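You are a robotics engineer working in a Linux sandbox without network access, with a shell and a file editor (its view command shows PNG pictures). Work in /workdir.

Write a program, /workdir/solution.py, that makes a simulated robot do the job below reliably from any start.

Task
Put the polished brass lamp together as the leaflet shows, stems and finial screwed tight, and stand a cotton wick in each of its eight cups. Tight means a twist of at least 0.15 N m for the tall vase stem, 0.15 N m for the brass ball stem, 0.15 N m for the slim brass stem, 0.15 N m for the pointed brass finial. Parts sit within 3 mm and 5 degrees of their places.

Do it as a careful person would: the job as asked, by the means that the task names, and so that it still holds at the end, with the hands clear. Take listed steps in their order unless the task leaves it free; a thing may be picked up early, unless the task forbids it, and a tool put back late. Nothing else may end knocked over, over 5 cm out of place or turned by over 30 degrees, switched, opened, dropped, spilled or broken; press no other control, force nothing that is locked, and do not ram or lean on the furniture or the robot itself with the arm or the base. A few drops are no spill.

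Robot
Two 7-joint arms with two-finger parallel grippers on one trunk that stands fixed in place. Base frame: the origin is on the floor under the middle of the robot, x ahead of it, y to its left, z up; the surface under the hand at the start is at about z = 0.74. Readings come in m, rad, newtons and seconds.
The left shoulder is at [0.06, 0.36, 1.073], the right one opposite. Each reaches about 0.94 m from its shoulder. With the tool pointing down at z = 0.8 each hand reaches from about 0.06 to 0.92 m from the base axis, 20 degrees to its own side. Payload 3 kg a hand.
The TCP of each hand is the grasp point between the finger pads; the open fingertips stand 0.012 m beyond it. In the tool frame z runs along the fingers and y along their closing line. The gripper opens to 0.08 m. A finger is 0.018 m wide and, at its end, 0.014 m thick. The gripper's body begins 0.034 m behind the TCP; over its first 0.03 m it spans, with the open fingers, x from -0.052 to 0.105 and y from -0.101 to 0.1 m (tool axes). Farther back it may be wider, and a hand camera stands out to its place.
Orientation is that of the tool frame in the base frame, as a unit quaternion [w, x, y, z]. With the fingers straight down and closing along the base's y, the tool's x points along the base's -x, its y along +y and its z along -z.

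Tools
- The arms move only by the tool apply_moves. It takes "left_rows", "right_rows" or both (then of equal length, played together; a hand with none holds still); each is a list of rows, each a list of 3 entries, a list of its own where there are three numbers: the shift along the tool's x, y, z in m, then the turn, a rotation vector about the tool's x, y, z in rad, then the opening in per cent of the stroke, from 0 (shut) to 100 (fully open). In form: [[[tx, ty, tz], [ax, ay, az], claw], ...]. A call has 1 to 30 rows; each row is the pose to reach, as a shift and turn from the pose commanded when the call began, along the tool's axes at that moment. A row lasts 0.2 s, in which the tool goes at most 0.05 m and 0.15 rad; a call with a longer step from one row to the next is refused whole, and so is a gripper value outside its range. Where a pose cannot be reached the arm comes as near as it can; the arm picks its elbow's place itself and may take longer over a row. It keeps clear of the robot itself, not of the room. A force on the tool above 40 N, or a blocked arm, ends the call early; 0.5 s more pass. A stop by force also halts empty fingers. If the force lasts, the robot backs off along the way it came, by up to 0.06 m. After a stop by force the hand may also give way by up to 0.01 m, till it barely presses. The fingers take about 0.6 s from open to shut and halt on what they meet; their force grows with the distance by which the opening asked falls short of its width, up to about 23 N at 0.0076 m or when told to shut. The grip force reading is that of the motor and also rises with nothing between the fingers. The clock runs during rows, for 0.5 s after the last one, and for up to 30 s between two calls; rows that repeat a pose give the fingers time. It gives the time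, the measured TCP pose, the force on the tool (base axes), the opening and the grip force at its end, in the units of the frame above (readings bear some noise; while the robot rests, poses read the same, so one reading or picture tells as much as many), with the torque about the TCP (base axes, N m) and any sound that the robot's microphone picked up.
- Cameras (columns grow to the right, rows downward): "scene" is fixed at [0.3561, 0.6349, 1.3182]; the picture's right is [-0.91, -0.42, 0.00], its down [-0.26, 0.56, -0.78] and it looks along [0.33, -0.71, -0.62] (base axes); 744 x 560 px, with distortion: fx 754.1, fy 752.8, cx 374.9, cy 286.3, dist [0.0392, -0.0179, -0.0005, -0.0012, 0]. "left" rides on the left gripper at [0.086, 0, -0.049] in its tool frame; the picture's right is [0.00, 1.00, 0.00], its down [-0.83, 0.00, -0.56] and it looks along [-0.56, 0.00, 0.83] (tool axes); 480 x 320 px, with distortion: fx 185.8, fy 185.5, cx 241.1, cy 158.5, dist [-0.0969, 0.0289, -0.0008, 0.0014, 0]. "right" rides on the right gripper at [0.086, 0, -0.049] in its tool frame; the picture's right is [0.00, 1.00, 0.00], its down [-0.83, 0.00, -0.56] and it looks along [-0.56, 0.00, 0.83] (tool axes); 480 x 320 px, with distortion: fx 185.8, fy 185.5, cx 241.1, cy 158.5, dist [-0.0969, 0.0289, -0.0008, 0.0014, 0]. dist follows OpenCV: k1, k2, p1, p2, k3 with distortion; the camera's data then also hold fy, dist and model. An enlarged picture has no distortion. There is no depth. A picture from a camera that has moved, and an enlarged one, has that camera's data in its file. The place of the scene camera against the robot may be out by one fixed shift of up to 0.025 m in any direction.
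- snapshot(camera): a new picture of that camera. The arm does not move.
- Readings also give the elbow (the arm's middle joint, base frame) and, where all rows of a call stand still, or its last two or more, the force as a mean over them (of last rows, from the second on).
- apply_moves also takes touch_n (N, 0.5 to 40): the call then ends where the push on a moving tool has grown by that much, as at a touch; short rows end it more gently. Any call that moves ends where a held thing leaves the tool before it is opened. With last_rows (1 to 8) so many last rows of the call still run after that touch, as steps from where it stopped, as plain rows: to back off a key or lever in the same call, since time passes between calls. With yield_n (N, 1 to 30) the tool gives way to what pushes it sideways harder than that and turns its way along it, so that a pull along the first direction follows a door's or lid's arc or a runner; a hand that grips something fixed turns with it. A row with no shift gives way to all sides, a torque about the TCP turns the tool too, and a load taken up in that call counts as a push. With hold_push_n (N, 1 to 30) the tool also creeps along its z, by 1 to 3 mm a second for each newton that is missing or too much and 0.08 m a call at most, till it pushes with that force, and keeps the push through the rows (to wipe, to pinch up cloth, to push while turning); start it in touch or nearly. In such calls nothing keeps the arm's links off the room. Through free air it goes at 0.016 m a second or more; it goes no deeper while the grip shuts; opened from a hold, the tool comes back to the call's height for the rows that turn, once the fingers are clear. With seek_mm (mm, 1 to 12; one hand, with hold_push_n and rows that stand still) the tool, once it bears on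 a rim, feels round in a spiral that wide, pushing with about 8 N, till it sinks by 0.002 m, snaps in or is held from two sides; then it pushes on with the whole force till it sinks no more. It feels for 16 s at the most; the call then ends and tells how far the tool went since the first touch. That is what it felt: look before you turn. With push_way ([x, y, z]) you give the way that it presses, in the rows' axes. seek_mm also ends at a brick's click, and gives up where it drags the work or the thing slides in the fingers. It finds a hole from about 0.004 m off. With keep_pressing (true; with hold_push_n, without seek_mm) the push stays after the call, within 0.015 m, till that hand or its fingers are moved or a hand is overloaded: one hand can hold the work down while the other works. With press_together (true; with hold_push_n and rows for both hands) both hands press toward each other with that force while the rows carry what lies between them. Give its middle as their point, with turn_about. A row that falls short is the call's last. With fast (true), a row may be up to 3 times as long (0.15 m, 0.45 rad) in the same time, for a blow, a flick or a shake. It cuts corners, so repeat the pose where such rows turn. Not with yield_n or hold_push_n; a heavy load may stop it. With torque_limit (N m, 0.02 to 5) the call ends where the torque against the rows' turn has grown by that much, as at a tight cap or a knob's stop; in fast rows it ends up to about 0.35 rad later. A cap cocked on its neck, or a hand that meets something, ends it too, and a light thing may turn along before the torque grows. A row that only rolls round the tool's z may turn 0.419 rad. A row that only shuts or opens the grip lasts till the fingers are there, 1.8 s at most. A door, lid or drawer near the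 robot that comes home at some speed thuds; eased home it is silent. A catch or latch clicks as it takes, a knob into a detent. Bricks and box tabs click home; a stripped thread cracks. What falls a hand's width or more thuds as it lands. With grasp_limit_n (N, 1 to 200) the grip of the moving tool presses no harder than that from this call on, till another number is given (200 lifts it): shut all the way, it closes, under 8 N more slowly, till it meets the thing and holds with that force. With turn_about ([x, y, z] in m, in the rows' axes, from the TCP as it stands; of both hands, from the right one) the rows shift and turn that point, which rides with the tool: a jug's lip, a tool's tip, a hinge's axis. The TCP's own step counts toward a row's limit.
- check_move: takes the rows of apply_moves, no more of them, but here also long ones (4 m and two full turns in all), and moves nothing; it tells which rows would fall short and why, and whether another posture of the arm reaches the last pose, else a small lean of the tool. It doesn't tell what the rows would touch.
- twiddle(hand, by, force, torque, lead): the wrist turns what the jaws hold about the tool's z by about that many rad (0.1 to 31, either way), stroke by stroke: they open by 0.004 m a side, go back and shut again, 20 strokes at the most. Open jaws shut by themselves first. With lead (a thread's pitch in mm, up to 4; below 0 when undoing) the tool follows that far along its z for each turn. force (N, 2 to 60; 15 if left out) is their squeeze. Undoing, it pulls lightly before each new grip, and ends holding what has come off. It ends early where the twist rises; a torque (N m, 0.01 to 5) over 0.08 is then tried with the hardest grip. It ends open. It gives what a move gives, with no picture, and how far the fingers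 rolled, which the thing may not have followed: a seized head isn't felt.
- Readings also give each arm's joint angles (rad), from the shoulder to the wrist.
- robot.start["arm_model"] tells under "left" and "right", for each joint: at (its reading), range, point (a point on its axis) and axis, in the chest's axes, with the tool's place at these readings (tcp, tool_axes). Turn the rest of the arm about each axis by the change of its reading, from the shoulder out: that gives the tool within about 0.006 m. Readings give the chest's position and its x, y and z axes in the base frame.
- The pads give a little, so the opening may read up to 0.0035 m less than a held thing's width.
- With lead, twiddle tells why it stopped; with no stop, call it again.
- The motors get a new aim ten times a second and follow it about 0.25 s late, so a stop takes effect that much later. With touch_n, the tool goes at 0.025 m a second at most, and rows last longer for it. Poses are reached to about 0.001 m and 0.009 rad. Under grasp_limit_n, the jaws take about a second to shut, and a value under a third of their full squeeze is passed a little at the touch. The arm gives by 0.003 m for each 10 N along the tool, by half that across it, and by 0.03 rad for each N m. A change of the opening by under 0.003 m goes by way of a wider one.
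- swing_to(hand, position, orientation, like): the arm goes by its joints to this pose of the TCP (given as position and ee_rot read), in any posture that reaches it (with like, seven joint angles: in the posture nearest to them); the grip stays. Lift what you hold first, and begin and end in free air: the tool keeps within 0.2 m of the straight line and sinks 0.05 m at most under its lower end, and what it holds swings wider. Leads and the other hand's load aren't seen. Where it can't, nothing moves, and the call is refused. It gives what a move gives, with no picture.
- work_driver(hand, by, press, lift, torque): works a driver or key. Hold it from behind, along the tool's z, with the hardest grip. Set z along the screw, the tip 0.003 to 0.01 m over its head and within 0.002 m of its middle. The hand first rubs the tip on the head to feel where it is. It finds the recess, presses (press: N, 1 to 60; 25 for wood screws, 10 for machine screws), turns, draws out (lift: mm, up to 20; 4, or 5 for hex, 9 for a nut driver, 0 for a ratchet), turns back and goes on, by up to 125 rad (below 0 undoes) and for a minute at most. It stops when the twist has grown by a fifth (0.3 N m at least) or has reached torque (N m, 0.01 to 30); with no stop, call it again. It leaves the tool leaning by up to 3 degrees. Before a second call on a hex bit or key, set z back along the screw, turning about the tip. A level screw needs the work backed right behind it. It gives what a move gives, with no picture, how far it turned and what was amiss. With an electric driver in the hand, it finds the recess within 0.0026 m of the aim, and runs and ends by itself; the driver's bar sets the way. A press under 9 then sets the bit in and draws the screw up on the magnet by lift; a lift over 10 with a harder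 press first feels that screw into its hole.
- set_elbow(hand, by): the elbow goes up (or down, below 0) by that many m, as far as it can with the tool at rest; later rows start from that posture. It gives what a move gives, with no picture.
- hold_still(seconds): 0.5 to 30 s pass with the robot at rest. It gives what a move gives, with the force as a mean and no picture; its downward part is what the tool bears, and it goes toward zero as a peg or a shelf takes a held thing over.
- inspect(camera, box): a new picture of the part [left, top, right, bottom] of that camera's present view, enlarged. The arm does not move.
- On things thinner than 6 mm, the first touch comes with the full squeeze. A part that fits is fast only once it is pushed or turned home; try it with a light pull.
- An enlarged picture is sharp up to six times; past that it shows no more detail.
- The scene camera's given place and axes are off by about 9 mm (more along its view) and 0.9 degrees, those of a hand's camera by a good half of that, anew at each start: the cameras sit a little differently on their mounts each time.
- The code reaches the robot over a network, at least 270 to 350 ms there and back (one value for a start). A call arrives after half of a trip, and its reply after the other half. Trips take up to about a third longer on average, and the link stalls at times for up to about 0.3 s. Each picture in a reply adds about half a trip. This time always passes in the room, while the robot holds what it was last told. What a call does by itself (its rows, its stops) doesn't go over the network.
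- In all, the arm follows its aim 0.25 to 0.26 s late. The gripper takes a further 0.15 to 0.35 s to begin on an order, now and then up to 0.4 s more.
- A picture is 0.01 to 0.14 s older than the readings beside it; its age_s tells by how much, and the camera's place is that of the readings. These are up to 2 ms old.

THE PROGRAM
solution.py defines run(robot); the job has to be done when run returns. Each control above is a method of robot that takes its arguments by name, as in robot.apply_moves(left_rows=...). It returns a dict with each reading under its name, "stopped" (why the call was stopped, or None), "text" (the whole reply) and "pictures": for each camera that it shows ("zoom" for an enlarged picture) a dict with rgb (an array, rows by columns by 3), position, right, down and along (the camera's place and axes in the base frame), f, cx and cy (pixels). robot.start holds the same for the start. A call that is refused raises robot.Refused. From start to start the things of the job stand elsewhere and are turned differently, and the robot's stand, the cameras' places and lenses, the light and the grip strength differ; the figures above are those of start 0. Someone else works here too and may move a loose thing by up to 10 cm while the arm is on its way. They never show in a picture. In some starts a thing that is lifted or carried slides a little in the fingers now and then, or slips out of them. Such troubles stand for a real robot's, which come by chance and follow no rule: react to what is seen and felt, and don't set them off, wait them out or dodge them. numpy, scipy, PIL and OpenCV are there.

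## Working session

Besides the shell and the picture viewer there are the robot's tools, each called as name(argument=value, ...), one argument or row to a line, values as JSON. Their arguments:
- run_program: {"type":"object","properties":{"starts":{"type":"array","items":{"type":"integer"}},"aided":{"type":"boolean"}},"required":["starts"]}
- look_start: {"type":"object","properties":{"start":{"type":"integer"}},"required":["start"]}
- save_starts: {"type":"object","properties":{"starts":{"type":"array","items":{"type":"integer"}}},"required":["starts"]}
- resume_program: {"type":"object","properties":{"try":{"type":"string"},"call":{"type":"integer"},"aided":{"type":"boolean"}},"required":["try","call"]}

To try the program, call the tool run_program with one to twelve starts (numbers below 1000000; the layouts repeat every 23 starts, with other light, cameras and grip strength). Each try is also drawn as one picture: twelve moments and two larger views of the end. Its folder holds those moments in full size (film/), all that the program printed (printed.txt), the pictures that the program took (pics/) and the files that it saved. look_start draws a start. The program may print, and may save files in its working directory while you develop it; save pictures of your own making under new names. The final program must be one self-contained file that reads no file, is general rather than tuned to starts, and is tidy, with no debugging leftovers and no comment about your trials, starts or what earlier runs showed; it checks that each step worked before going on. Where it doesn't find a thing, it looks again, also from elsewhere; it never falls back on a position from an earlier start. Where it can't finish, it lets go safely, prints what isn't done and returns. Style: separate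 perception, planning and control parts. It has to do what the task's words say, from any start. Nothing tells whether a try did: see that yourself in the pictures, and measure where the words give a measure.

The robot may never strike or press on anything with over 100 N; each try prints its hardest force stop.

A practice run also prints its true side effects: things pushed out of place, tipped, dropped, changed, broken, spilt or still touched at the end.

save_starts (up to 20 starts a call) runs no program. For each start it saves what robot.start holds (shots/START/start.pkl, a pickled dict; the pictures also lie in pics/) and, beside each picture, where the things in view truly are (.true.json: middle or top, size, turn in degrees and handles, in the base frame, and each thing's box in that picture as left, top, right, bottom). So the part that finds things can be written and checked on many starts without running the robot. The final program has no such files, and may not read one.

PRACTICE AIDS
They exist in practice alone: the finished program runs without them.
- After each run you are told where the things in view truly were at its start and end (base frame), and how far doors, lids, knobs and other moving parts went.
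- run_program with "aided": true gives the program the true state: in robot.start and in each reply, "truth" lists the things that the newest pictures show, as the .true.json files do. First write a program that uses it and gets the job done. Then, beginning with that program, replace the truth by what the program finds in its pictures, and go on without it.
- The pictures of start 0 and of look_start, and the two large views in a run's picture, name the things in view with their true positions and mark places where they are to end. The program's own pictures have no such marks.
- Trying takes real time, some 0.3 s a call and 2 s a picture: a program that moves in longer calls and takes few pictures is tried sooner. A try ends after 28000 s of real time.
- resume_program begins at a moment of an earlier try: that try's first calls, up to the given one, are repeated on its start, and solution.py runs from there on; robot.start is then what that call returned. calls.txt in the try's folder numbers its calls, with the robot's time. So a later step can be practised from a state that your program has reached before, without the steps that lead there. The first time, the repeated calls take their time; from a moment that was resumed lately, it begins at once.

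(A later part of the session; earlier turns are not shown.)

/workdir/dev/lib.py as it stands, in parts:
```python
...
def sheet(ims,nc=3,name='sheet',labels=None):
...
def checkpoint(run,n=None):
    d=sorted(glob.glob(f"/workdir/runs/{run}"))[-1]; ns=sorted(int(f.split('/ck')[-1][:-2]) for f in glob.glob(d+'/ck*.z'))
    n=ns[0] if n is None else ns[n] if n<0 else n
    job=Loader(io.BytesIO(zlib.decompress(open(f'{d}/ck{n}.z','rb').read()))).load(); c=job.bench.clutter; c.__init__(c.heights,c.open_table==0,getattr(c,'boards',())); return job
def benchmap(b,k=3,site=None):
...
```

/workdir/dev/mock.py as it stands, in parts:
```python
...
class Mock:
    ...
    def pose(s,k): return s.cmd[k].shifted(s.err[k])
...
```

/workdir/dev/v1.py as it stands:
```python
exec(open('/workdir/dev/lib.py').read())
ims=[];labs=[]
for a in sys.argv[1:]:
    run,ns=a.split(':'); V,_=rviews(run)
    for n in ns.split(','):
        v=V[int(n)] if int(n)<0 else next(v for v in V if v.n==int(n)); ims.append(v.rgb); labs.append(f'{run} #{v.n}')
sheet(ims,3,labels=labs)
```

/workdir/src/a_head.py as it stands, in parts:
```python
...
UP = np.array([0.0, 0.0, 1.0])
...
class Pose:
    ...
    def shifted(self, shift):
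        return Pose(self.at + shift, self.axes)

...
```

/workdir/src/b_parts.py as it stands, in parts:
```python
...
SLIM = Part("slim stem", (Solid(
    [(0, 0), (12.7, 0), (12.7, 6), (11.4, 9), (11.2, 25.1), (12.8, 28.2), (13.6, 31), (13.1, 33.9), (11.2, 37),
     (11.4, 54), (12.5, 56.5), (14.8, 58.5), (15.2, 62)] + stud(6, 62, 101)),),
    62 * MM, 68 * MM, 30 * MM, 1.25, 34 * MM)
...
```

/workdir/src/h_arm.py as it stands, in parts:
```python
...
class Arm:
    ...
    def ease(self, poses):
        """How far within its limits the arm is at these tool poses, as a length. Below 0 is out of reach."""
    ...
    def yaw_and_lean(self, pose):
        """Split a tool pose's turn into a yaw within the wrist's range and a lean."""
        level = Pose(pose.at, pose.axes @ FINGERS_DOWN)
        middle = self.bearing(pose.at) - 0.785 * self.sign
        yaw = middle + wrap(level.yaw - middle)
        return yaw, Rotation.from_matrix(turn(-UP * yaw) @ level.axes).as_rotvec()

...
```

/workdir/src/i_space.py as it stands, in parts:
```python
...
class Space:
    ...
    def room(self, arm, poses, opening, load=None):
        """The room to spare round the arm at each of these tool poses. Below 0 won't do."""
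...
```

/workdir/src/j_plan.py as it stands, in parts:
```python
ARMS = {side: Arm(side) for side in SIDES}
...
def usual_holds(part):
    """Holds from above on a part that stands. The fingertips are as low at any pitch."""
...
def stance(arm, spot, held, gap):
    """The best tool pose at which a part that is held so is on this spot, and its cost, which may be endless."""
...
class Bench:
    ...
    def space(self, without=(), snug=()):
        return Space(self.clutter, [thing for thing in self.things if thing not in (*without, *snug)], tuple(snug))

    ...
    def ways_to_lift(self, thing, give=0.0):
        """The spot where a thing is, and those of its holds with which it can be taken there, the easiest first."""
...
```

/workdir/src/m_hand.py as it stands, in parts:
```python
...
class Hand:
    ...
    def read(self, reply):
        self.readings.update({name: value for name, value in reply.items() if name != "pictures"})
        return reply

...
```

```bash
cd /workdir && grep -E -B34 -A30 "^> TROUBLE Trouble the wick does not" runs/016_start12/log.txt | grep -v inspect | cut -c1-170; grep -E "^> (SHIFT|TROUBLE|PART|WICK)" runs/016_start12/log.txt | cut -c1-130
```

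```text
> sight cotton_wick[680.5  56.4 939.2] P[680.1  56.1 939.2][0. 0. 0.] 0.9882
> wick 0.0005745 0.02906
== checkpoint 441 cpu 205
> WICK cotton_wick[ 460.  -110.2  740. ] left 0 0.3749
#442 1207s apply l n18 [0.4598, -0.11, 0.8689] F [0.2, 1.1, -0.9] w 0.0325 0.0  
> sight cotton_wick[ 460.  -110.2  740. ] P[ 461.6 -110.8  740. ][ 0.   0.  20.2] 0.9726
#444 1212s apply l n19 [0.4618, -0.1105, 0.7948] F [0.3, -0.3, 0.7] w 0.0325 0.2 {'touch_n': 6} 
> sight cotton_wick[ 461.6 -110.8  740. ] P[ 461.3 -110.7  740. ][ 0.   0.  20.2] 0.9887
> both cotton_wick[ 461.4 -110.7  740. ] P[ 461.4 -110.7  740. ][ 0.   0.  20.2]
#446 1216s apply l n9 [0.4611, -0.11, 0.7594] F [-1.0, 0.1, 0.1] w 0.0325 0.0 {'touch_n': 6} 
#447 1220s apply l n1 [0.461, -0.11, 0.7593] F [1.4, -0.6, 0.4] w 0.018 8.6 {'grasp_limit_n': 8} 
> gripped cotton_wick[ 461.4 -110.7  740. ] P[ 461.2 -111.2  740. ][ 0.   0.  20.2] 0.6619
> held cotton_wick[ 461.3 -111.5  739.9] P[-1.4 -0.8 19.4][-0.3  0.  70. ]
#449 1222s apply l n7 [0.4607, -0.1101, 0.7671] F [-0.4, 0.3, -0.1] w 0.018 8.8  
#450 1225s apply l n10 [0.4614, -0.1102, 0.8695] F [0.3, 0.7, 0.5] w 0.018 8.5  
#451 1230s apply l n21 [0.6073, 0.0471, 1.0084] F [-0.1, 0.5, 0.2] w 0.018 8.1  
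> hold cotton_wick[608.1  45.9 988.9] P[598.5  52.3 993.3][32.3 25.9 36. ] 0.8422 0.569 0.01231 P[10.1 -0.  15. ][25.3 34.6 64.6]
#453 1236s apply l n13 [0.6069, 0.0472, 1.0068] F [-0.3, -0.7, 0.2] w 0.018 8.9  
> hold cotton_wick[607.   46.1 988.2] P[607.2  46.8 988.2][ 1.2 -0.3 -0.9] 0.8694 0.8349 0.0007549 P[10.6  0.4 14.7][26.2 35.1 63.5]
> sight five-cup_dish[650.3   0.8 924. ] P[649.6   0.8 924. ][  0.    0.  -10.2] 0.6339
#456 1240s apply l n6 [0.6066, 0.0477, 0.9771] F [-0.1, 0.3, -0.3] w 0.018 8.5  
> hold cotton_wick[606.9  46.6 958.4] P[606.9  47.8 959. ][ 4.3  0.9 -1. ] 0.9174 0.8152 0.001564 P[10.6  0.5 13.9][28.1 38.  62.9]
> floor [-0.32  0.75  0.  ]
#459 1244s apply l n8 [0.6058, 0.0479, 0.9643] F [0.5, -0.8, 0.8] w 0.018 8.7  
#460 1246s apply l n5 [0.6057, 0.0482, 0.9607] F [0.0, -0.8, 1.7] w 0.018 8.2 {'touch_n': 3} ['stopped in row 5 (left hand): the force on the tool changed by as much as w
> cup [-0.05 -0.2   4.17]
> TROUBLE Trouble the wick does not go into its cup
#461 1248s apply l n8 [0.6061, 0.0484, 1.0069] F [0.6, -0.9, -0.7] w 0.018 8.9  
== checkpoint 461 cpu 209
> hold cotton_wick[606.7  47.4 989. ] P[612.4  35.7 993.4][-35.  -16.9   0.5] 0.8929 0.8281 0.01373 P[-1.7  1.1 20. ][ 6.8  3.  65.4]
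#463 1256s apply l n23 [0.4738, 0.1312, 0.8696] F [-0.2, 0.4, 0.0] w 0.018 8.7  
#464 1258s set_e l n0 [0.4741, 0.1315, 0.8694] F [0.3, 0.2, 0.4] w 0.018 9.4 {'hand': 'left', 'by': 0.02872466044127875} 
> hold cotton_wick[470.  129.2 852.2] P[482.2 134.8 851.5][ -6.  -19.3  88.4] 0.8168 0.7632 0.01346 P[-1.4  1.  20. ][ 6.6  2.9 65.6]
#466 1262s apply l n8 [0.4739, 0.131, 0.8041] F [-0.4, -0.1, -0.9] w 0.018 8.5  
#467 1265s apply l n10 [0.4726, 0.1317, 0.7664] F [0.5, 0.2, -0.9] w 0.018 8.7 {'touch_n': 4} 
#468 1268s apply l n6 [0.4737, 0.1322, 0.7602] F [0.3, 0.1, 1.0] w 0.018 8.3 {'touch_n': 3.5} ['stopped in row 6 (left hand): the force on the tool changed by as much as 
#469 1269s apply l n1 [0.4737, 0.1323, 0.7602] F [-0.1, -0.4, 0.3] w 0.032 0.1  
#470 1272s apply l n12 [0.4742, 0.1327, 0.8696] F [-0.2, -1.0, -0.4] w 0.032 0.1  
> sight cotton_wick[470. 130. 740.] P[482.3 135.6 740. ][ 0.  0. 89.] 1
== checkpoint 471 cpu 212
> WICK cotton_wick[482.3 135.6 740. ] left 0 0.5951
#472 1283s apply l n27 [0.4821, 0.1357, 0.8702] F [-0.1, -0.4, 0.0] w 0.032 0.0  
> sight cotton_wick[482.3 135.6 740. ] P[482.9 135.6 740. ][ 0.  0. 89.] 0.995
#474 1288s apply l n19 [0.4828, 0.1358, 0.7951] F [0.4, 0.3, -0.7] w 0.032 0.1 {'touch_n': 6} 
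> sight cotton_wick[482.9 135.6 740. ] P[482.9 136.  740. ][ 0.  0. 89.] 0.902
> both cotton_wick[482.9 135.8 740. ] P[482.9 135.8 740. ][ 0.  0. 89.]
#476 1292s apply l n9 [0.4832, 0.1357, 0.7583] F [-0.6, -0.4, -0.9] w 0.032 0.0 {'touch_n': 6} 
#477 1294s apply l n1 [0.4832, 0.1357, 0.7585] F [0.5, -0.4, 0.4] w 0.0184 10.2 {'grasp_limit_n': 8} 
> gripped cotton_wick[482.9 135.8 740. ] P[482.9 135.8 740. ][ 0.  0. 89.] 0
> held cotton_wick[482.  135.1 740.1] P[-1.3 -0.4 18.4][  -0.    -0.4 -130. ]
#479 1297s apply l n7 [0.4829, 0.1356, 0.7677] F [0.3, -0.3, -0.7] w 0.0184 9.9  
> SHIFT cotton_wick[588.6 -55.2 740. ] right 0 0.0185 0.4262 [ 460. -110.  740.]
> SHIFT cotton_wick[545.7 -10.7 744. ] left 0 0.0185 0.3925 [430. -10. 740.]
> SHIFT cotton_wick[ 798.  -159.3  744. ] right 0 0.0185 0.9617 [ 620. -310.  740.]
> TROUBLE Shifted the cotton wick is off the place that was planned for
> SHIFT cotton_wick[ 797.7 -156.8  739.5] right 0 0.0185 0.9724 [ 620. -310.  740.]
> SHIFT slim_stem[856.6 276.4 740. ] left 0.2 0.03 0.7007 [620. 270. 740.]
> SHIFT lamp_foot[708.7 -14.  740. ] right 0 0.012 0.4326 [650.   0. 740.]
> PART bell_collar[464.6  54.7 740. ] left 0.3936
> PART tall_vase_stem[ 619.7 -214.9  740. ] right 0.3895
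> PART flat_ring[ 459.6 -189.4  740. ] right 0.4667
> PART ball_stem[ 546.4 -129.6  740. ] right 0.3773
> PART five-cup_dish[708.1 168.9 740. ] left 0.4715
> WICK cotton_wick[ 755.9 -160.9  744. ] right -0.2 1.37
> WICK cotton_wick[430.5  -9.5 740. ] left 0 0.3933
> WICK cotton_wick[ 460.  -110.2  740. ] left 0 0.3749
> TROUBLE Trouble the wick does not go into its cup
> WICK cotton_wick[482.3 135.6 740. ] left 0 0.5951
> WICK cotton_wick[ 549.6 -224.1  744. ] right 0 0.3658
> WICK cotton_wick[ 586.3 -272.4  744. ] right 0 0.3703
> PART slim_stem[619.6 269.5 740. ] left 0.3798
> TROUBLE Lost the slim stem has slipped out of the fingers
```

```bash
cd /workdir && grep -A32 "SHIFT cotton_wick\[ 797.7" runs/016_start12/log.txt | grep "^>" | cut -c1-170; python dev/v1.py 016_start7:156,158,163 016_start12:448,452,478
```

```text
> SHIFT cotton_wick[ 797.7 -156.8  739.5] right 0 0.0185 0.9724 [ 620. -310.  740.]
> sight cotton_wick[ 797.7 -156.8  739.5] P[ 798.  -156.9  739.5][ 0.  0. -0.] 0.9069
> sight cotton_wick[ 798.  -156.9  739.5] P[ 797.9 -156.6  739.5][ 0.  0. -0.] 0.9638
> both cotton_wick[ 798.  -156.7  739.5] P[ 798.  -156.7  739.5][ 0.  0. -0.]
> gripped cotton_wick[ 798.  -156.7  739.5] P[ 797.2 -156.9  739.5][ 0.  0. -0.] 0.3367
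> held cotton_wick[ 798.1 -156.3  739.7] P[ 0.5 -0.4 19.1][ -0.3   0.2 -10.1]
> hold cotton_wick[ 618.9 -309.7  850.1] P[ 627.1 -318.2  844.8][-11.8 -35.7 -56.7] 0.45 0.278 0.0149 P[-11.2   0.3  24.4][  3.6 -35.5  -8.4]
> hold cotton_wick[ 620.  -310.   850.4] P[ 626.6 -309.2  841.8][  2.5 -34.1 -16.7] 0.507 0.3496 0.01975 P[-21.3   2.5  27.7][  8.8 -69.1  -3.8]
> hold cotton_wick[ 620.4 -311.   851.7] P[ 620.3 -311.1  851.7][  0.7 -19.9  -8.5] 0.4811 0.4899 0.0003101 P[-21.3   2.5  27.9][  8.8 -68.3  -4. ]
> sight cotton_wick[ 620. -310.  740.] P[ 628.3 -308.1  740. ][ 0.   0.  -8.5] 0.4553
> SHIFT slim_stem[856.6 276.4 740. ] left 0.2 0.03 0.7007 [620. 270. 740.]
```

View /workdir/tmp/sheet.png

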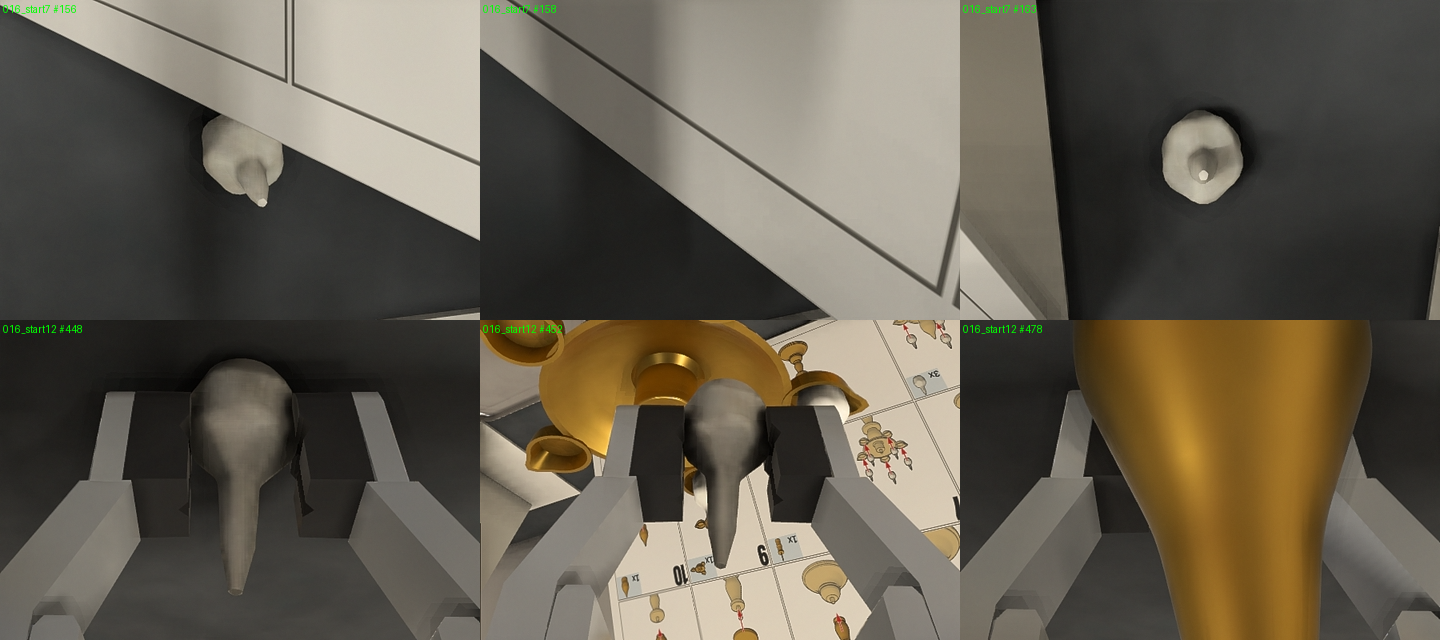

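```bash
cd /workdir && grep -n -B3 "SHIFT slim" runs/016_start18/log.txt | head -8 | cut -c1-150; cat > dev/t15.py <<'EOF'
exec(open('/workdir/dev/lib.py').read())
job=checkpoint('016_start18',int(sys.argv[1])); b=job.bench
th=next(t for t in b.loose if t.part is SLIM); print(th.pose.at)
for bd in b.clutter.boards: print('board',bd.pose.at,bd.pose.axes[:,2],bd.width)
arm=ARMS['left']
for give in (0,.005,.01,.016):
    src,holds=b.ways_to_lift(th,give); print(give,[h.pitch for h in holds])
    for h in usual_holds(SLIM):
        c,p=stance(arm,src,h.before,h.gap)
        if c<np.inf:
            e=p.shifted(UP*src.lift); sp=b.space()
            print('  ',h.pitch,round(c,2),p.at,np.degrees(arm.yaw_and_lean(p)[0]).round(),'ease',arm.ease([p,e]),'room',sp.room(arm,[p,e],h.gap))
Image.fromarray(benchmap(b,4)).save('tmp/sheet.png')
EOF
python dev/t15.py $(grep -B1 "SHIFT slim" runs/016_start18/log.txt | head -1 | cut -d' ' -f3)
```

```text
231-#194 inspect
232-> sight cotton_wick[ 620. -260.  740.] P[ 620.6 -259.1  740. ][ 0.  0. 60.] 0.9886
233-== checkpoint 194 cpu 168
234:> SHIFT slim_stem[933.3 364.5 740. ] left -0.9 0.03 5.438 [620. 360. 740.]
235-#195 468s apply r n14 [0.3782, -0.4389, 1.1018] F [1.0, 0.1, -0.3] w 0.0205 0.1  
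236-> TROUBLE NoWay the left arm finds no free way
237-== checkpoint 195 cpu 171
238:> SHIFT slim_stem[933.3 364.5 740. ] left -0.9 0.03 6.438 [620. 360. 740.]
[0.9333 0.3645 0.74  ]
board [0.8153 0.1073 0.74  ] [-0.864  -0.0078  0.5035] 0.43716372726323394
board [ 0.775  -0.4772  0.74  ] [-0.8653 -0.0038  0.5013] 0.4374481476442771
0 []
0.005 []
0.01 [0.0, 0.2, -0.2, 0.4, -0.4, 0.55, -0.6, 0.7, -0.75, 0.85, -0.9]
   -0.9 4.19 [0.9333 0.3645 0.8105] -220.0 ease [0.0004 0.0057] room [-0.0062  0.0025]
0.016 [0.0, 0.2, -0.2, 0.4, -0.4, 0.55, -0.6, 0.7, -0.75, 0.85, -0.9]
   -0.9 5.99 [0.9333 0.3645 0.8105] -220.0 ease [0.0004 0.0057] room [-0.0062  0.0025]
```

View /workdir/runs/016_start18/film.png

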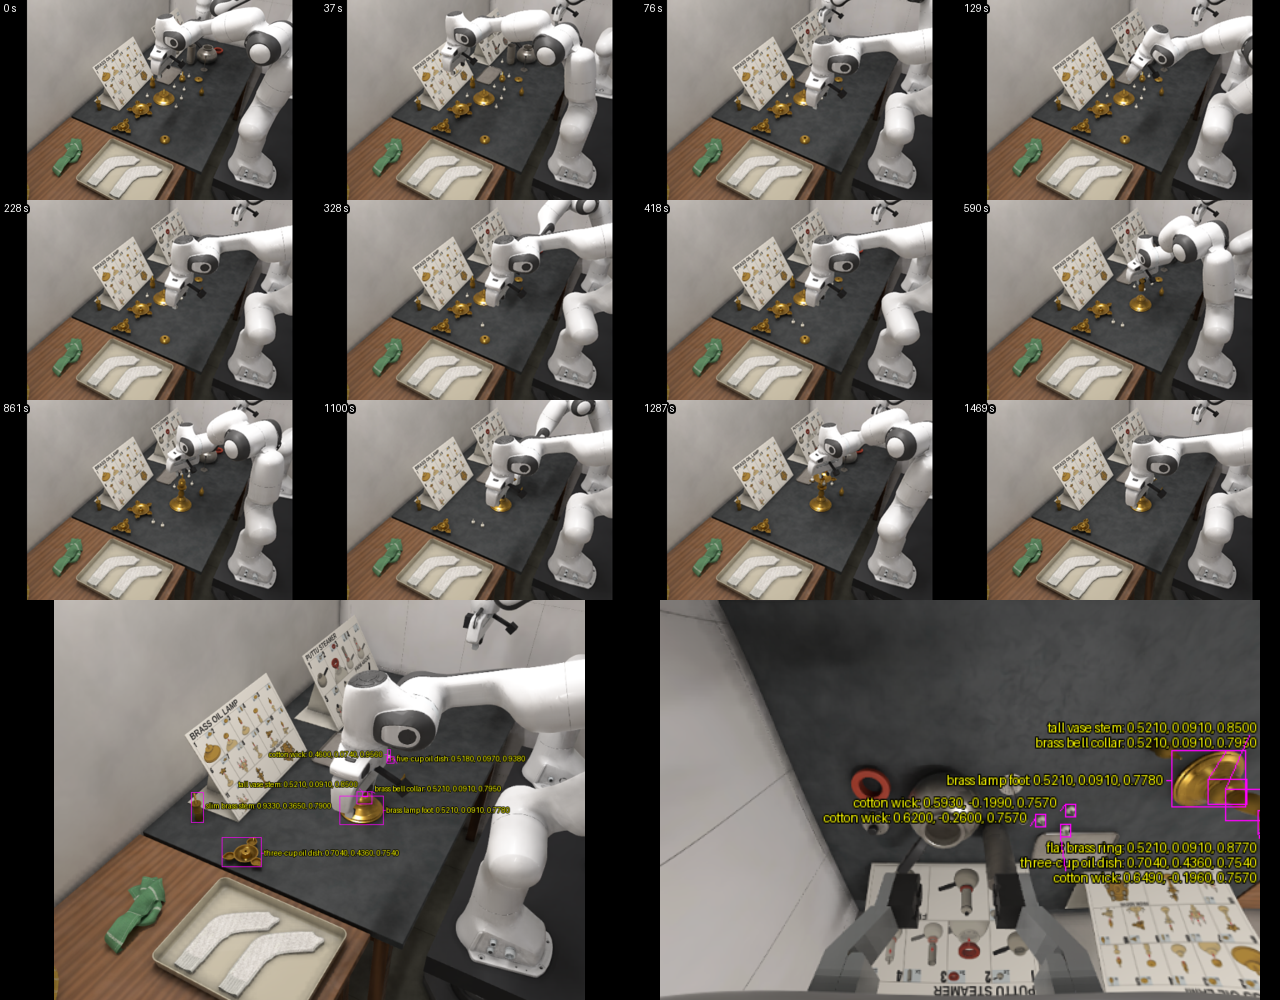

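```bash
cd /workdir; wc -l src/*; cat src/a_head.py src/b_parts.py src/c_view.py
```

```text
    85 src/a_head.py
   180 src/b_parts.py
   251 src/c_view.py
   314 src/d_find.py
    40 src/e_calib.py
   176 src/f_stereo.py
   136 src/h_arm.py
   156 src/i_space.py
   424 src/j_plan.py
   215 src/m_hand.py
   178 src/p_scout.py
   253 src/r_work.py
   255 src/s_job.py
  2663 total
"""Put the brass oil lamp together and stand a cotton wick in each of its cups.

The file has five parts: the lamp's parts, perception, planning, control and
the job itself. Lengths are in metres, except in outlines, which are in mm.
"""

import itertools
from collections import Counter
from contextlib import suppress
from dataclasses import dataclass, field, replace
from functools import cache, cached_property, partial

import cv2
import numpy as np
from scipy import ndimage
from scipy.optimize import linear_sum_assignment
from scipy.sparse.csgraph import dijkstra
from scipy.spatial import Delaunay, cKDTree
from scipy.spatial.transform import Rotation

MM = 0.001
UP = np.array([0.0, 0.0, 1.0])
TABLE_Z = 0.74
SIDES = ("left", "right")


class Trouble(Exception):
    """A step could not be done."""


def unit(vector):
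    return vector / np.maximum(np.linalg.norm(vector, axis=-1, keepdims=True), 1e-12)


def turn(rotation_vector):
    return Rotation.from_rotvec(rotation_vector).as_matrix()


def wrap(angle, period=2 * np.pi):
    return (angle + period / 2) % period - period / 2


@dataclass(frozen=True)
class Pose:
    """A place and the matrix whose columns are the axes there."""

    at: np.ndarray
    axes: np.ndarray = field(default_factory=lambda: np.eye(3))

    def __matmul__(self, other):
        return Pose(self.outward(other.at), self.axes @ other.axes)

    def outward(self, points):
        return points @ self.axes.T + self.at

    def inward(self, points):
        return (points - self.at) @ self.axes

    def inverse(self):
        return Pose(-self.at @ self.axes, self.axes.T)

    def shifted(self, shift):
        return Pose(self.at + shift, self.axes)

    @property
    def tilt(self):
        return np.arccos(np.clip(self.axes[2, 2], -1, 1))

    @property
    def yaw(self):
        return np.arctan2(self.axes[1, 0] - self.axes[0, 1], self.axes[0, 0] + self.axes[1, 1])


def on_table(point):
    return np.array([point[0], point[1], TABLE_Z])


def apart(one, other):
    """The level distance between points."""
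    return np.linalg.norm(one[..., :2] - other[..., :2], axis=-1)


def upright(x, y, z, yaw=0.0):
    return Pose(np.array([x, y, z], float), turn(UP * yaw))


# --------------------------------------------------------------------------
# The lamp's parts
# --------------------------------------------------------------------------

class Solid:
    """A body of revolution. Its outline (radius, height) runs from the bottom out, up and back in."""

    CELL = 0.25 * MM

    def __init__(self, outline, at=(0.0, 0.0, 0.0), blind=None):
        self.outline = np.array(outline, float) * MM
        self.at = np.array(at, float)
        self.blind = blind
        steps = np.diff(self.outline, axis=0)
        self.lengths = np.linalg.norm(steps, axis=1)
        self.normals = np.c_[steps[:, 1], -steps[:, 0]] / self.lengths[:, None]
        before, after = self.normals[:-1], self.normals[1:]
        self.bends = np.arctan2(before[:, 0] * after[:, 1] - before[:, 1] * after[:, 0], (before * after).sum(1))
        self.radius, self.height = self.outline.max(0)
        filled = np.zeros((int(self.height / self.CELL) + 6, int(self.radius / self.CELL) + 6), np.uint8)
        corners = np.round((self.outline / self.CELL + (0, 2)) * 16).astype(np.int32)
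        cv2.fillPoly(filled, [corners], 1, shift=4)
        self.core = cv2.erode(filled, np.ones((3, 3), np.uint8)) > 0

    def holds(self, points):
        """Tell which points lie inside the body."""
        local = points - self.at
        column = (np.hypot(local[..., 0], local[..., 1]) / self.CELL + 0.5).astype(int)
        row = (local[..., 2] / self.CELL + 2.5).astype(int)
        return self.core[np.clip(row, 0, len(self.core) - 1), np.minimum(column, self.core.shape[1] - 1)]

    def hides(self, points, eye):
        """Tell which points the body hides from the eye."""
        reach = np.hypot(self.radius, self.height / 2)
        ways = unit(eye - points)
        offsets = self.at + UP * self.height / 2 - points
        middle = (offsets * ways).sum(1)
        half = np.sqrt(np.maximum(reach ** 2 - (offsets ** 2).sum(1) + middle ** 2, 0))
        first, last = np.maximum(middle - half, MM), middle + half
        near = last > first
        hidden = np.zeros(len(points), bool)
        if near.any():
            along = np.linspace(first[near], last[near], int(np.clip(reach / MM * 1.5, 24, 80)), axis=1)
            hidden[near] = self.holds(points[near, None] + along[..., None] * ways[near, None]).any(1)
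        return hidden

    def edges(self, eye, spacing):
        """Points on the creases and the limb as the eye sees them: places, tangents, outward ways, is-limb."""
        local = eye - self.at
        distance, bearing = max(np.hypot(local[0], local[1]), 1e-6), np.arctan2(local[1], local[0])
        radial, axial = self.normals.T
        level = axial * (local[2] - self.outline[:-1, 1]) - radial * self.outline[:-1, 0]
        rows = []
        for i, (radius, height) in enumerate(self.outline[1:-1]):
            if radius < 0.5 * MM:
                continue
            count = max(12, int(2 * np.pi * radius / spacing))
            angles = (np.arange(count) + 0.5) * 2 * np.pi / count
            front = radial[i:i + 2, None] * distance * np.cos(angles) + level[i:i + 2, None] > 0
            limb = (front[0] != front[1]) & (self.bends[i] > 0)
            keep = limb | (front.all(0) & (abs(self.bends[i]) > 0.6))
            outward = unit(self.normals[i] + self.normals[i + 1])
            rows += [(a, radius, height, 0, 0, 1, *outward, edge) for a, edge in zip(angles[keep], limb[keep])]
        for i in np.flatnonzero(abs(level) < radial * distance):
            angle = np.arccos(-level[i] / (radial[i] * distance))
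            count = int(self.lengths[i] / spacing + 0.7)
            step = self.outline[i + 1] - self.outline[i]
            for share, side in itertools.product((np.arange(count) + 0.5) / max(count, 1), (-1, 1)):
                rows.append((side * angle, *(self.outline[i] + share * step), *unit(step), 0, *self.normals[i], 1))
        rows = np.array(rows, float).reshape(-1, 9)
        if self.blind is not None:
            rows = rows[abs(wrap(rows[:, 0] + bearing - self.blind[0])) > self.blind[1]]
        cos, sin = np.cos(rows[:, 0] + bearing), np.sin(rows[:, 0] + bearing)
        places = np.c_[rows[:, 1] * cos, rows[:, 1] * sin, rows[:, 2]] + self.at
        tangents = np.c_[rows[:, 3] * cos - rows[:, 5] * sin, rows[:, 3] * sin + rows[:, 5] * cos, rows[:, 4]]
        return places, tangents, np.c_[rows[:, 6] * cos, rows[:, 6] * sin, rows[:, 7]], rows[:, 8] > 0

    def rings(self, count):
        """The outline's corners swept round the axis, as circles of so many points."""
        angles = np.arange(count) * 2 * np.pi / count
        radii, heights = self.outline[:, :1], self.outline[:, 1:]
        return np.stack([radii * np.cos(angles), radii * np.sin(angles), heights + 0 * angles], -1) + self.at


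@dataclass(frozen=True, eq=False)
class Part:
    """A kind of part.

    The seat is the height at which the next part rests on it. A part that can fall over has a balance: the height of
    its centre of mass.
    """

    name: str
    solids: tuple
    seat: float = 0.0
    grip_height: float = 0.0
    grip_width: float = 0.0
    lead: float = 0.0
    balance: float = 0.0
    cups: tuple = ()

    @property
    def height(self):
        return max(solid.at[2] + solid.height for solid in self.solids)

    @property
    def radius(self):
        spout = SPOUT if self.cups else 0.0
        return max(np.hypot(*solid.at[:2]) + solid.radius for solid in self.solids) + spout

    @property
    def base_radius(self):
        return self.solids[0].outline[1, 0]

    def width_between(self, low, high):
        """How wide the part is at its widest between these heights."""
        core = self.solids[0].core[int(max(low, 0) / Solid.CELL) + 2:int(high / Solid.CELL) + 3]
        return 2 * (np.flatnonzero(core.any(0)).max() + 1) * Solid.CELL

    def lying(self, spot, heading, tilt):
        """Its pose when it lies on its side with its centre of mass over this spot."""
        axes = turn(UP * heading) @ turn([0, tilt, 0])
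        height = (self.solids[0].outline @ (np.sin(tilt), -np.cos(tilt))).max()
        return Pose(spot - axes[:, 2] * self.balance * (1, 1, 0) + UP * height, axes)


def stud(diameter, base, top):
    radius = 0.485 * diameter
    return [(radius, base), (radius, top - 0.13 * diameter), (0.39 * diameter, top), (0, top)]


def dish(name, bowl, count, ring, bore):
    """An oil dish: a hub in a bowl, with cups round its rim. The cups' spouts are left out."""
    hub = [(15.9, 8), (12.9, 11.4), (12.7, 28), (bore / 2, 28), (bore / 2, 0)]
    angles = np.arange(count) * 2 * np.pi / count
    places = [np.array([ring * np.cos(angle), ring * np.sin(angle), CUP_BASE]) * MM for angle in angles]
    solids = [Solid([(bore / 2, 0)] + bowl + hub)]
    solids += [Solid(CUP, place, (angle, 1.15)) for place, angle in zip(places, angles)]
    floors = tuple(place + UP * CUP[-1][1] * MM for place in places)
    return Part(name, tuple(solids), 28 * MM, 33.5 * MM, 25.4 * MM, cups=floors)


SPOUT = 7.5 * MM
CUP_BASE = 12.4
CUP = [(0, 0), (9.1, 0), (12.9, 2.3), (15.1, 9.1), (12.6, 9.1), (11.3, 2.8), (0, 2.8)]

FOOT = Part("lamp foot", (Solid(
    [(0, 0), (67.8, 0), (68, 4.4), (62.4, 5.7), (62.4, 10.9), (56.1, 15.1), (47, 22), (38, 28.5), (31, 34.5),
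     (28.5, 39), (29.5, 40.5), (31, 42), (30.2, 45)] + stud(12, 45, 76)),), 45 * MM, 61 * MM, 12 * MM)
COLLAR = Part("bell collar", (Solid(
    [(6.3, 0), (27.9, 0), (27.9, 7.2), (24, 13.8), (17.1, 20), (6.3, 20), (6.3, 0)]),), 20 * MM, 14 * MM, 56 * MM)
VASE = Part("tall vase stem", (Solid(
    [(0, 0), (15.7, 0), (15.7, 4), (14.4, 7.1), (14.8, 10), (17.7, 19.1), (18.4, 23.9), (17.6, 29), (16.6, 35),
     (13.9, 46), (12, 54), (12.5, 56.5), (16, 58.5), (16.1, 65)] + stud(10, 65, 90)),),
    65 * MM, 62 * MM, 32 * MM, 1.75, 32 * MM)
RING = Part("flat ring", (Solid(
    [(5.3, 0), (25, 0), (26.9, 1.8), (27.6, 5.2), (28, 9), (27.3, 11.2), (21, 13), (14, 14), (5.3, 14), (5.3, 0)]),),
    14 * MM, 14 * MM, 56 * MM)
BALL = Part("ball stem", (Solid(
    [(0, 0), (14.8, 0), (15, 3), (16.6, 5.9), (20.5, 11.9), (21.3, 15.9), (21.6, 20), (21.5, 24), (20.1, 28),
     (16.4, 34), (14.6, 36.8), (16.1, 40)] + stud(8, 40, 79)),), 40 * MM, 47 * MM, 32 * MM, 1.5, 22 * MM)
DISH5 = dish("five-cup dish", [(18, 0), (34, 5), (45, 12), (50, 17.7), (51.4, 20.5), (47.8, 20.5), (43, 14.5),
                               (35, 10.5), (25, 8.5)], 5, 62, 8.1)
SLIM = Part("slim stem", (Solid(
    [(0, 0), (12.7, 0), (12.7, 6), (11.4, 9), (11.2, 25.1), (12.8, 28.2), (13.6, 31), (13.1, 33.9), (11.2, 37),
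     (11.4, 54), (12.5, 56.5), (14.8, 58.5), (15.2, 62)] + stud(6, 62, 101)),),
    62 * MM, 68 * MM, 30 * MM, 1.25, 34 * MM)
DISH3 = dish("three-cup dish", [(15, 0), (23, 5), (29, 12), (33, 17.9), (34.4, 20.5), (30.6, 20.5), (28, 14.5),
                                (24, 10.5), (20, 8.5)], 3, 45, 6.0)
FINIAL = Part("finial", (Solid(
    [(0, 0), (12.8, 0), (12.3, 11), (13.9, 16.1), (15.3, 22), (14.8, 28), (13.3, 34.2), (7.8, 42.1), (4.5, 52),
     (1.5, 63.9), (0, 63.9)]),), 64 * MM, 32 * MM, 30 * MM, 1.0, 22 * MM)
WICK = Part("cotton wick", (Solid(
    [(0, 0), (7.2, 0), (9.4, 4), (9.6, 8), (9.4, 12.7), (7, 16), (4.6, 18), (3.4, 20), (2.8, 28.1), (1.1, 35.2),
     (0, 35.2)]),), 0.0, 19.5 * MM, 18.5 * MM, balance=9.5 * MM)
BRASS_PARTS = (FOOT, COLLAR, VASE, RING, BALL, DISH5, SLIM, DISH3, FINIAL)
ALL_PARTS = BRASS_PARTS + (WICK,) * 8
TURNS = 3


# --------------------------------------------------------------------------
# Perception
# --------------------------------------------------------------------------

class Camera:
    """What is learnt of a hand camera: how it sits on its mount, and what looks grey to it."""

    def __init__(self):
        self.mount = Pose(np.zeros(3))
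        self.grey = np.ones(3, np.float32)
        self.margin = 8 * MM

    def learn_grey(self, views):
        """Most of what is dim in pictures of the table is grey."""
        colours = np.concatenate([view.rgb[:view.size[1] // 2:4, ::4].reshape(-1, 3) for view in views]).astype(float)
        colours = colours[(colours.sum(1) > 90) & (colours.sum(1) < 400)]
        if len(colours):
            self.grey = np.median(colours / colours.mean(1, keepdims=True), axis=0).astype(np.float32)


class View:
    """One picture with its camera's geometry. Blockers tell which points the robot itself hides."""

    def __init__(self, picture, camera, blockers=()):
        self.camera = camera
        self.blockers = blockers
        self.rgb = picture["rgb"]
        self.size = np.array(self.rgb.shape[1::-1])
        axes = np.array([picture["right"], picture["down"], picture["along"]], float).T
        self.stated = Pose(np.array(picture["position"], float), Rotation.from_matrix(axes).as_matrix())
        self.focal = np.array([picture["f"], picture.get("fy", picture["f"])], float)
        self.centre = np.array([picture["cx"], picture["cy"]], float)
        self.dist = np.array(picture.get("dist", np.zeros(5)), float)

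    @property
    def pose(self):
        return self.stated @ self.camera.mount

    def pixels(self, local):
        """Project points given in the camera's own frame."""
        depth = np.maximum(local[..., 2], 1e-4)
        x, y = np.clip(local[..., 0] / depth, -3, 3), np.clip(local[..., 1] / depth, -3, 3)
        if self.dist.any():
            k1, k2, p1, p2, k3 = self.dist
            square = x * x + y * y
            gain = 1 + square * (k1 + square * (k2 + square * k3))
            x, y = (x * gain + 2 * p1 * x * y + p2 * (square + 2 * x * x),
                    y * gain + p1 * (square + 2 * y * y) + 2 * p2 * x * y)
        return np.stack([x, y], -1) * self.focal + self.centre

    def project(self, points):
        return self.pixels(self.pose.inward(points))

    def rays(self, pixels):
        """The ways in which these pixels look, in the base frame."""
        matrix = np.array([[self.focal[0], 0, self.centre[0]], [0, self.focal[1], self.centre[1]], [0, 0, 1]])
        flat = cv2.undistortPointsIter(np.array(pixels, float).reshape(-1, 1, 2), matrix, self.dist, None, None,
                                       (cv2.TERM_CRITERIA_COUNT, 20, 0))[:, 0]
        return unit(np.c_[flat, np.ones(len(flat))] @ self.pose.axes.T).reshape(*np.shape(pixels)[:-1], 3)

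    def onto_level(self, pixel, height):
        """The point at this height that the pixel shows."""
        ray = self.rays(pixel)
        return self.pose.at + ray * (height - self.pose.at[2]) / ray[2]

    def scale(self, point):
        """Pixels to the metre at this point."""
        return self.focal[0] / max(self.pose.inward(point)[2], 0.02)

    def shows(self, points, border=2):
        pixels = self.project(points)
        shown = ((pixels >= border) & (pixels < self.size - 1 - border)).all(-1)
        for blocker in self.blockers:
            shown &= ~blocker.hides(points, self.pose.at)
        return shown

    def colours(self, blur=0.0):
        balanced = self.rgb.astype(np.float32) / self.camera.grey
        return cv2.GaussianBlur(balanced, (0, 0), blur) if blur else balanced

    @cached_property
    def brass(self):
        """How much each pixel looks like brass, from 0 to 1."""
        red, green, blue = np.moveaxis(self.colours(0.7), -1, 0)
        yellow = (green - blue) / (red + green + blue + 25)
        redness = (red - green) / (np.abs(red - blue) + 10)
        brass = np.clip((yellow - 0.07) / 0.07, 0, 1) * np.clip((0.56 - redness + (yellow - 0.12) * 2) / 0.1, 0, 1)
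        glare = (self.rgb[..., 0] >= 250) & (self.rgb[..., 1] >= 235)
        labels, count = ndimage.label(glare)
        if count:
            grown = ndimage.grey_dilation(labels, size=(5, 5)) * ~glare
            warm = ndimage.sum_labels((red - blue) / (red + 20) - 0.22, grown, np.arange(1, count + 1))
            brass[np.r_[False, warm > 0][labels]] = 1
        return brass

    @cached_property
    def features(self):
        """Brightness and yellowness, scaled so that an edge counts alike in both."""
        red, green, blue = np.moveaxis(self.colours(0.8), -1, 0)
        total = red + green + blue
        return np.dstack([0.5 * np.log(total + 90), 2.5 * (green - blue) / (total + 45)])

    @cached_property
    def slopes(self):
        return slopes_of(self.features).reshape(*self.size[::-1], 4)


def slopes_of(features):
    """How each feature changes along the rows and down the columns."""
    return np.stack([cv2.Sobel(features, cv2.CV_32F, *order, scale=1 / 8) for order in ((1, 0), (0, 1))], -1)


def squareness(slopes, normals, noise):
    """How clearly there is an edge across these normals, from 0 to 1."""
    across = ((slopes * normals[..., None, :]).sum(-1) ** 2).sum(-1)
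    return (across / ((slopes ** 2).sum((-2, -1)) + noise ** 2)) ** 2


def sample(image, pixels):
    """Read an image between its pixels."""
    flat = pixels.reshape(-1, 2).astype(np.float32)
    padded = np.resize(flat, (-(-max(len(flat), 1) // 256), 256, 2))
    values = cv2.remap(image, padded, None, cv2.INTER_LINEAR, borderMode=cv2.BORDER_REPLICATE)
    return values.reshape(-1, *image.shape[2:])[:len(flat)].reshape(*pixels.shape[:-1], *image.shape[2:])


@dataclass
class Model:
    """Solids that move as one, and where they are."""

    solids: tuple
    pose: Pose

    def hides(self, points, eye):
        points, eye = self.pose.inward(points), self.pose.inward(eye)
        return np.any([solid.hides(points, eye) for solid in self.solids], axis=0)

    def edges(self, view, others=(), gap=6):
        """The edges in view, every gap pixels: points in the model's frame, outward normals, is-limb."""
        eye = view.pose.at
        spacing = max(gap / view.scale(self.pose.at), 0.8 * MM)
        found = [solid.edges(self.pose.inward(eye), spacing) for solid in self.solids]
        points, tangents, outward, limb = (np.concatenate(column) for column in zip(*found))
        places = self.pose.outward(points)
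        keep = view.shows(places, 4)
        for model in (self, *others):
            keep[keep] = ~model.hides(places[keep], eye)
        pixels = view.project(places[keep])
        along = unit(view.project(self.pose.outward(points[keep] + 1e-4 * tangents[keep])) - pixels)
        normals = np.c_[along[:, 1], -along[:, 0]]
        away = view.project(self.pose.outward(points[keep] + 1e-4 * outward[keep])) - pixels
        return points[keep], normals * np.where((normals * away).sum(1) < 0, -1, 1)[:, None], limb[keep]

    def silhouette(self, view):
        mask = np.zeros(view.size[::-1], np.uint8)
        for solid in self.solids:
            rings = np.round(view.project(self.pose.outward(solid.rings(24))) * 8).astype(np.int32)
            for i in range(len(rings) - 1):
                cv2.fillConvexPoly(mask, cv2.convexHull(rings[i:i + 2].reshape(-1, 2)), 1, shift=3)
        return mask


def find_edges(features, pixels, normals, reach):
    """Look along each normal for the clearest edge near by. Gives its offset in pixels and its clearness."""
    count = int(reach) + 2
    offsets = np.arange(-count, count + 1.0)
    across = np.array([-2.0, 0.0, 2.0])[:, None, None, None] * np.c_[normals[:, 1], -normals[:, 0]][:, None]
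    strips = sample(features, pixels[:, None] + offsets[:, None] * normals[:, None] + across).mean(0)
    slopes = np.linalg.norm(strips[:, 2:] - strips[:, :-2], axis=-1) / 2
    before, here, after = slopes[:, :-2], slopes[:, 1:-1], slopes[:, 2:]
    merit = np.sqrt(here) * ((here >= before) & (here > after)) / (1 + (offsets[2:-2] / (0.8 * reach)) ** 2)
    rows, best = np.arange(len(pixels)), merit.argmax(1)
    before, here, after = before[rows, best], here[rows, best], after[rows, best]
    fraction = np.clip(0.5 * (after - before) / np.maximum(2 * here - before - after, 1e-6), -0.5, 0.5)
    return offsets[2:-2][best] + fraction, np.clip((here - 0.006) / 0.018, 0, 1) * (merit[rows, best] > 0)


class Trace:
    """A model's edges matched to those of one picture."""

    def __init__(self, view, model, reach, others=()):
        self.view = view
        self.points, self.normals, self.limb = model.edges(view, others)
        self.scale = view.scale(model.pose.at)
        pixels = view.project(model.pose.outward(self.points))
        self.reach = np.clip(reach * self.scale, 2.5, 30)
        offsets, self.clear = find_edges(view.features, pixels, self.normals, self.reach)
        self.found = pixels + offsets[:, None] * self.normals

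    def misses(self, pose):
        """How far each edge in the picture lies outside the model's, in metres at the model."""
        return ((self.found - self.view.project(pose.outward(self.points))) * self.normals).sum(1) / self.scale

    def support(self, pose):
        """The share of the model's limb that the picture bears out."""
        close = abs(self.misses(pose)) < max(0.6 * MM, 1.0 / self.scale)
        return (self.clear * close)[self.limb].sum() / max(self.limb.sum(), 20)

    def detail(self, pose):
        """How exactly the picture shows all the model's edges. This tells parts of like outline apart."""
        return (self.clear * np.exp(-(self.misses(pose) / (0.3 * MM)) ** 2)).sum() / max(len(self.clear), 20)


def solve(misses, weights, widths, priors, rounds=4):
    """Robust least squares. The unknowns start at zero, and each is held there by its prior deviation."""
    values = np.zeros(len(priors))
    start = misses(values)
    slopes = np.stack([(misses(1e-5 * step) - start) / 1e-5 for step in np.eye(len(priors))], 1)
    for _ in range(rounds):
        errors = start + slopes @ values
        trust = weights / (widths ** 2 + errors ** 2) ** 2 * widths ** 2 / 4
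        system = slopes.T @ (slopes * trust[:, None]) + np.diag(np.asarray(priors) ** -2.0)
        values = np.linalg.solve(system, -slopes.T @ (trust * start))
    return values


def nudged(pose, step, pivot=0.0):
    """The pose after a shift and a turn (base axes) about the point at this height of its own axis."""
    centre = pose.outward(UP * pivot)
    rotation = turn(step[3:6])
    return Pose(centre + step[:3] + rotation @ (pose.at - centre), rotation @ pose.axes)


def fit(model, views, freedom, reach=3 * MM, others=(), pivot=0.0):
    """Fit a model to pictures. Freedom lists shifts and turns (6 numbers each) by which it may be out.

    Gives the pose and the share of the model's limb that the pictures bear out.
    """
    freedom = np.array(freedom, float)
    pose, traces = model.pose, []
    for width in np.geomspace(max(reach, 0.8 * MM), 0.8 * MM, 5):
        traces = [Trace(view, Model(model.solids, pose), width, others) for view in views]
        traces = [trace for trace in traces if len(trace.points) > 8]
        if not traces:
            return model.pose, 0.0
        weights = np.concatenate([trace.clear * np.where(trace.limb, 1, 0.5) for trace in traces])
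        widths = np.concatenate([np.full(len(trace.points), 0.4 * trace.reach / trace.scale) for trace in traces])

        def misses(values, pose=pose, traces=traces):
            moved = nudged(pose, values @ freedom, pivot)
            return np.concatenate([trace.misses(moved) for trace in traces])

        pose = nudged(pose, solve(misses, weights, widths, np.ones(len(freedom))) @ freedom, pivot)
    return pose, float(np.mean([trace.support(pose) for trace in traces]))


SLIDING = np.diag([5 * MM, 5 * MM, 0, 0, 0, 0.2])[[0, 1, 5]]
STANDING = np.diag([5 * MM, 5 * MM, 3 * MM, 0, 0, 0.2])[[0, 1, 2, 5]]
TUMBLING = np.diag([5 * MM, 5 * MM, 4 * MM, 0.2, 0.2, 0.2])
```

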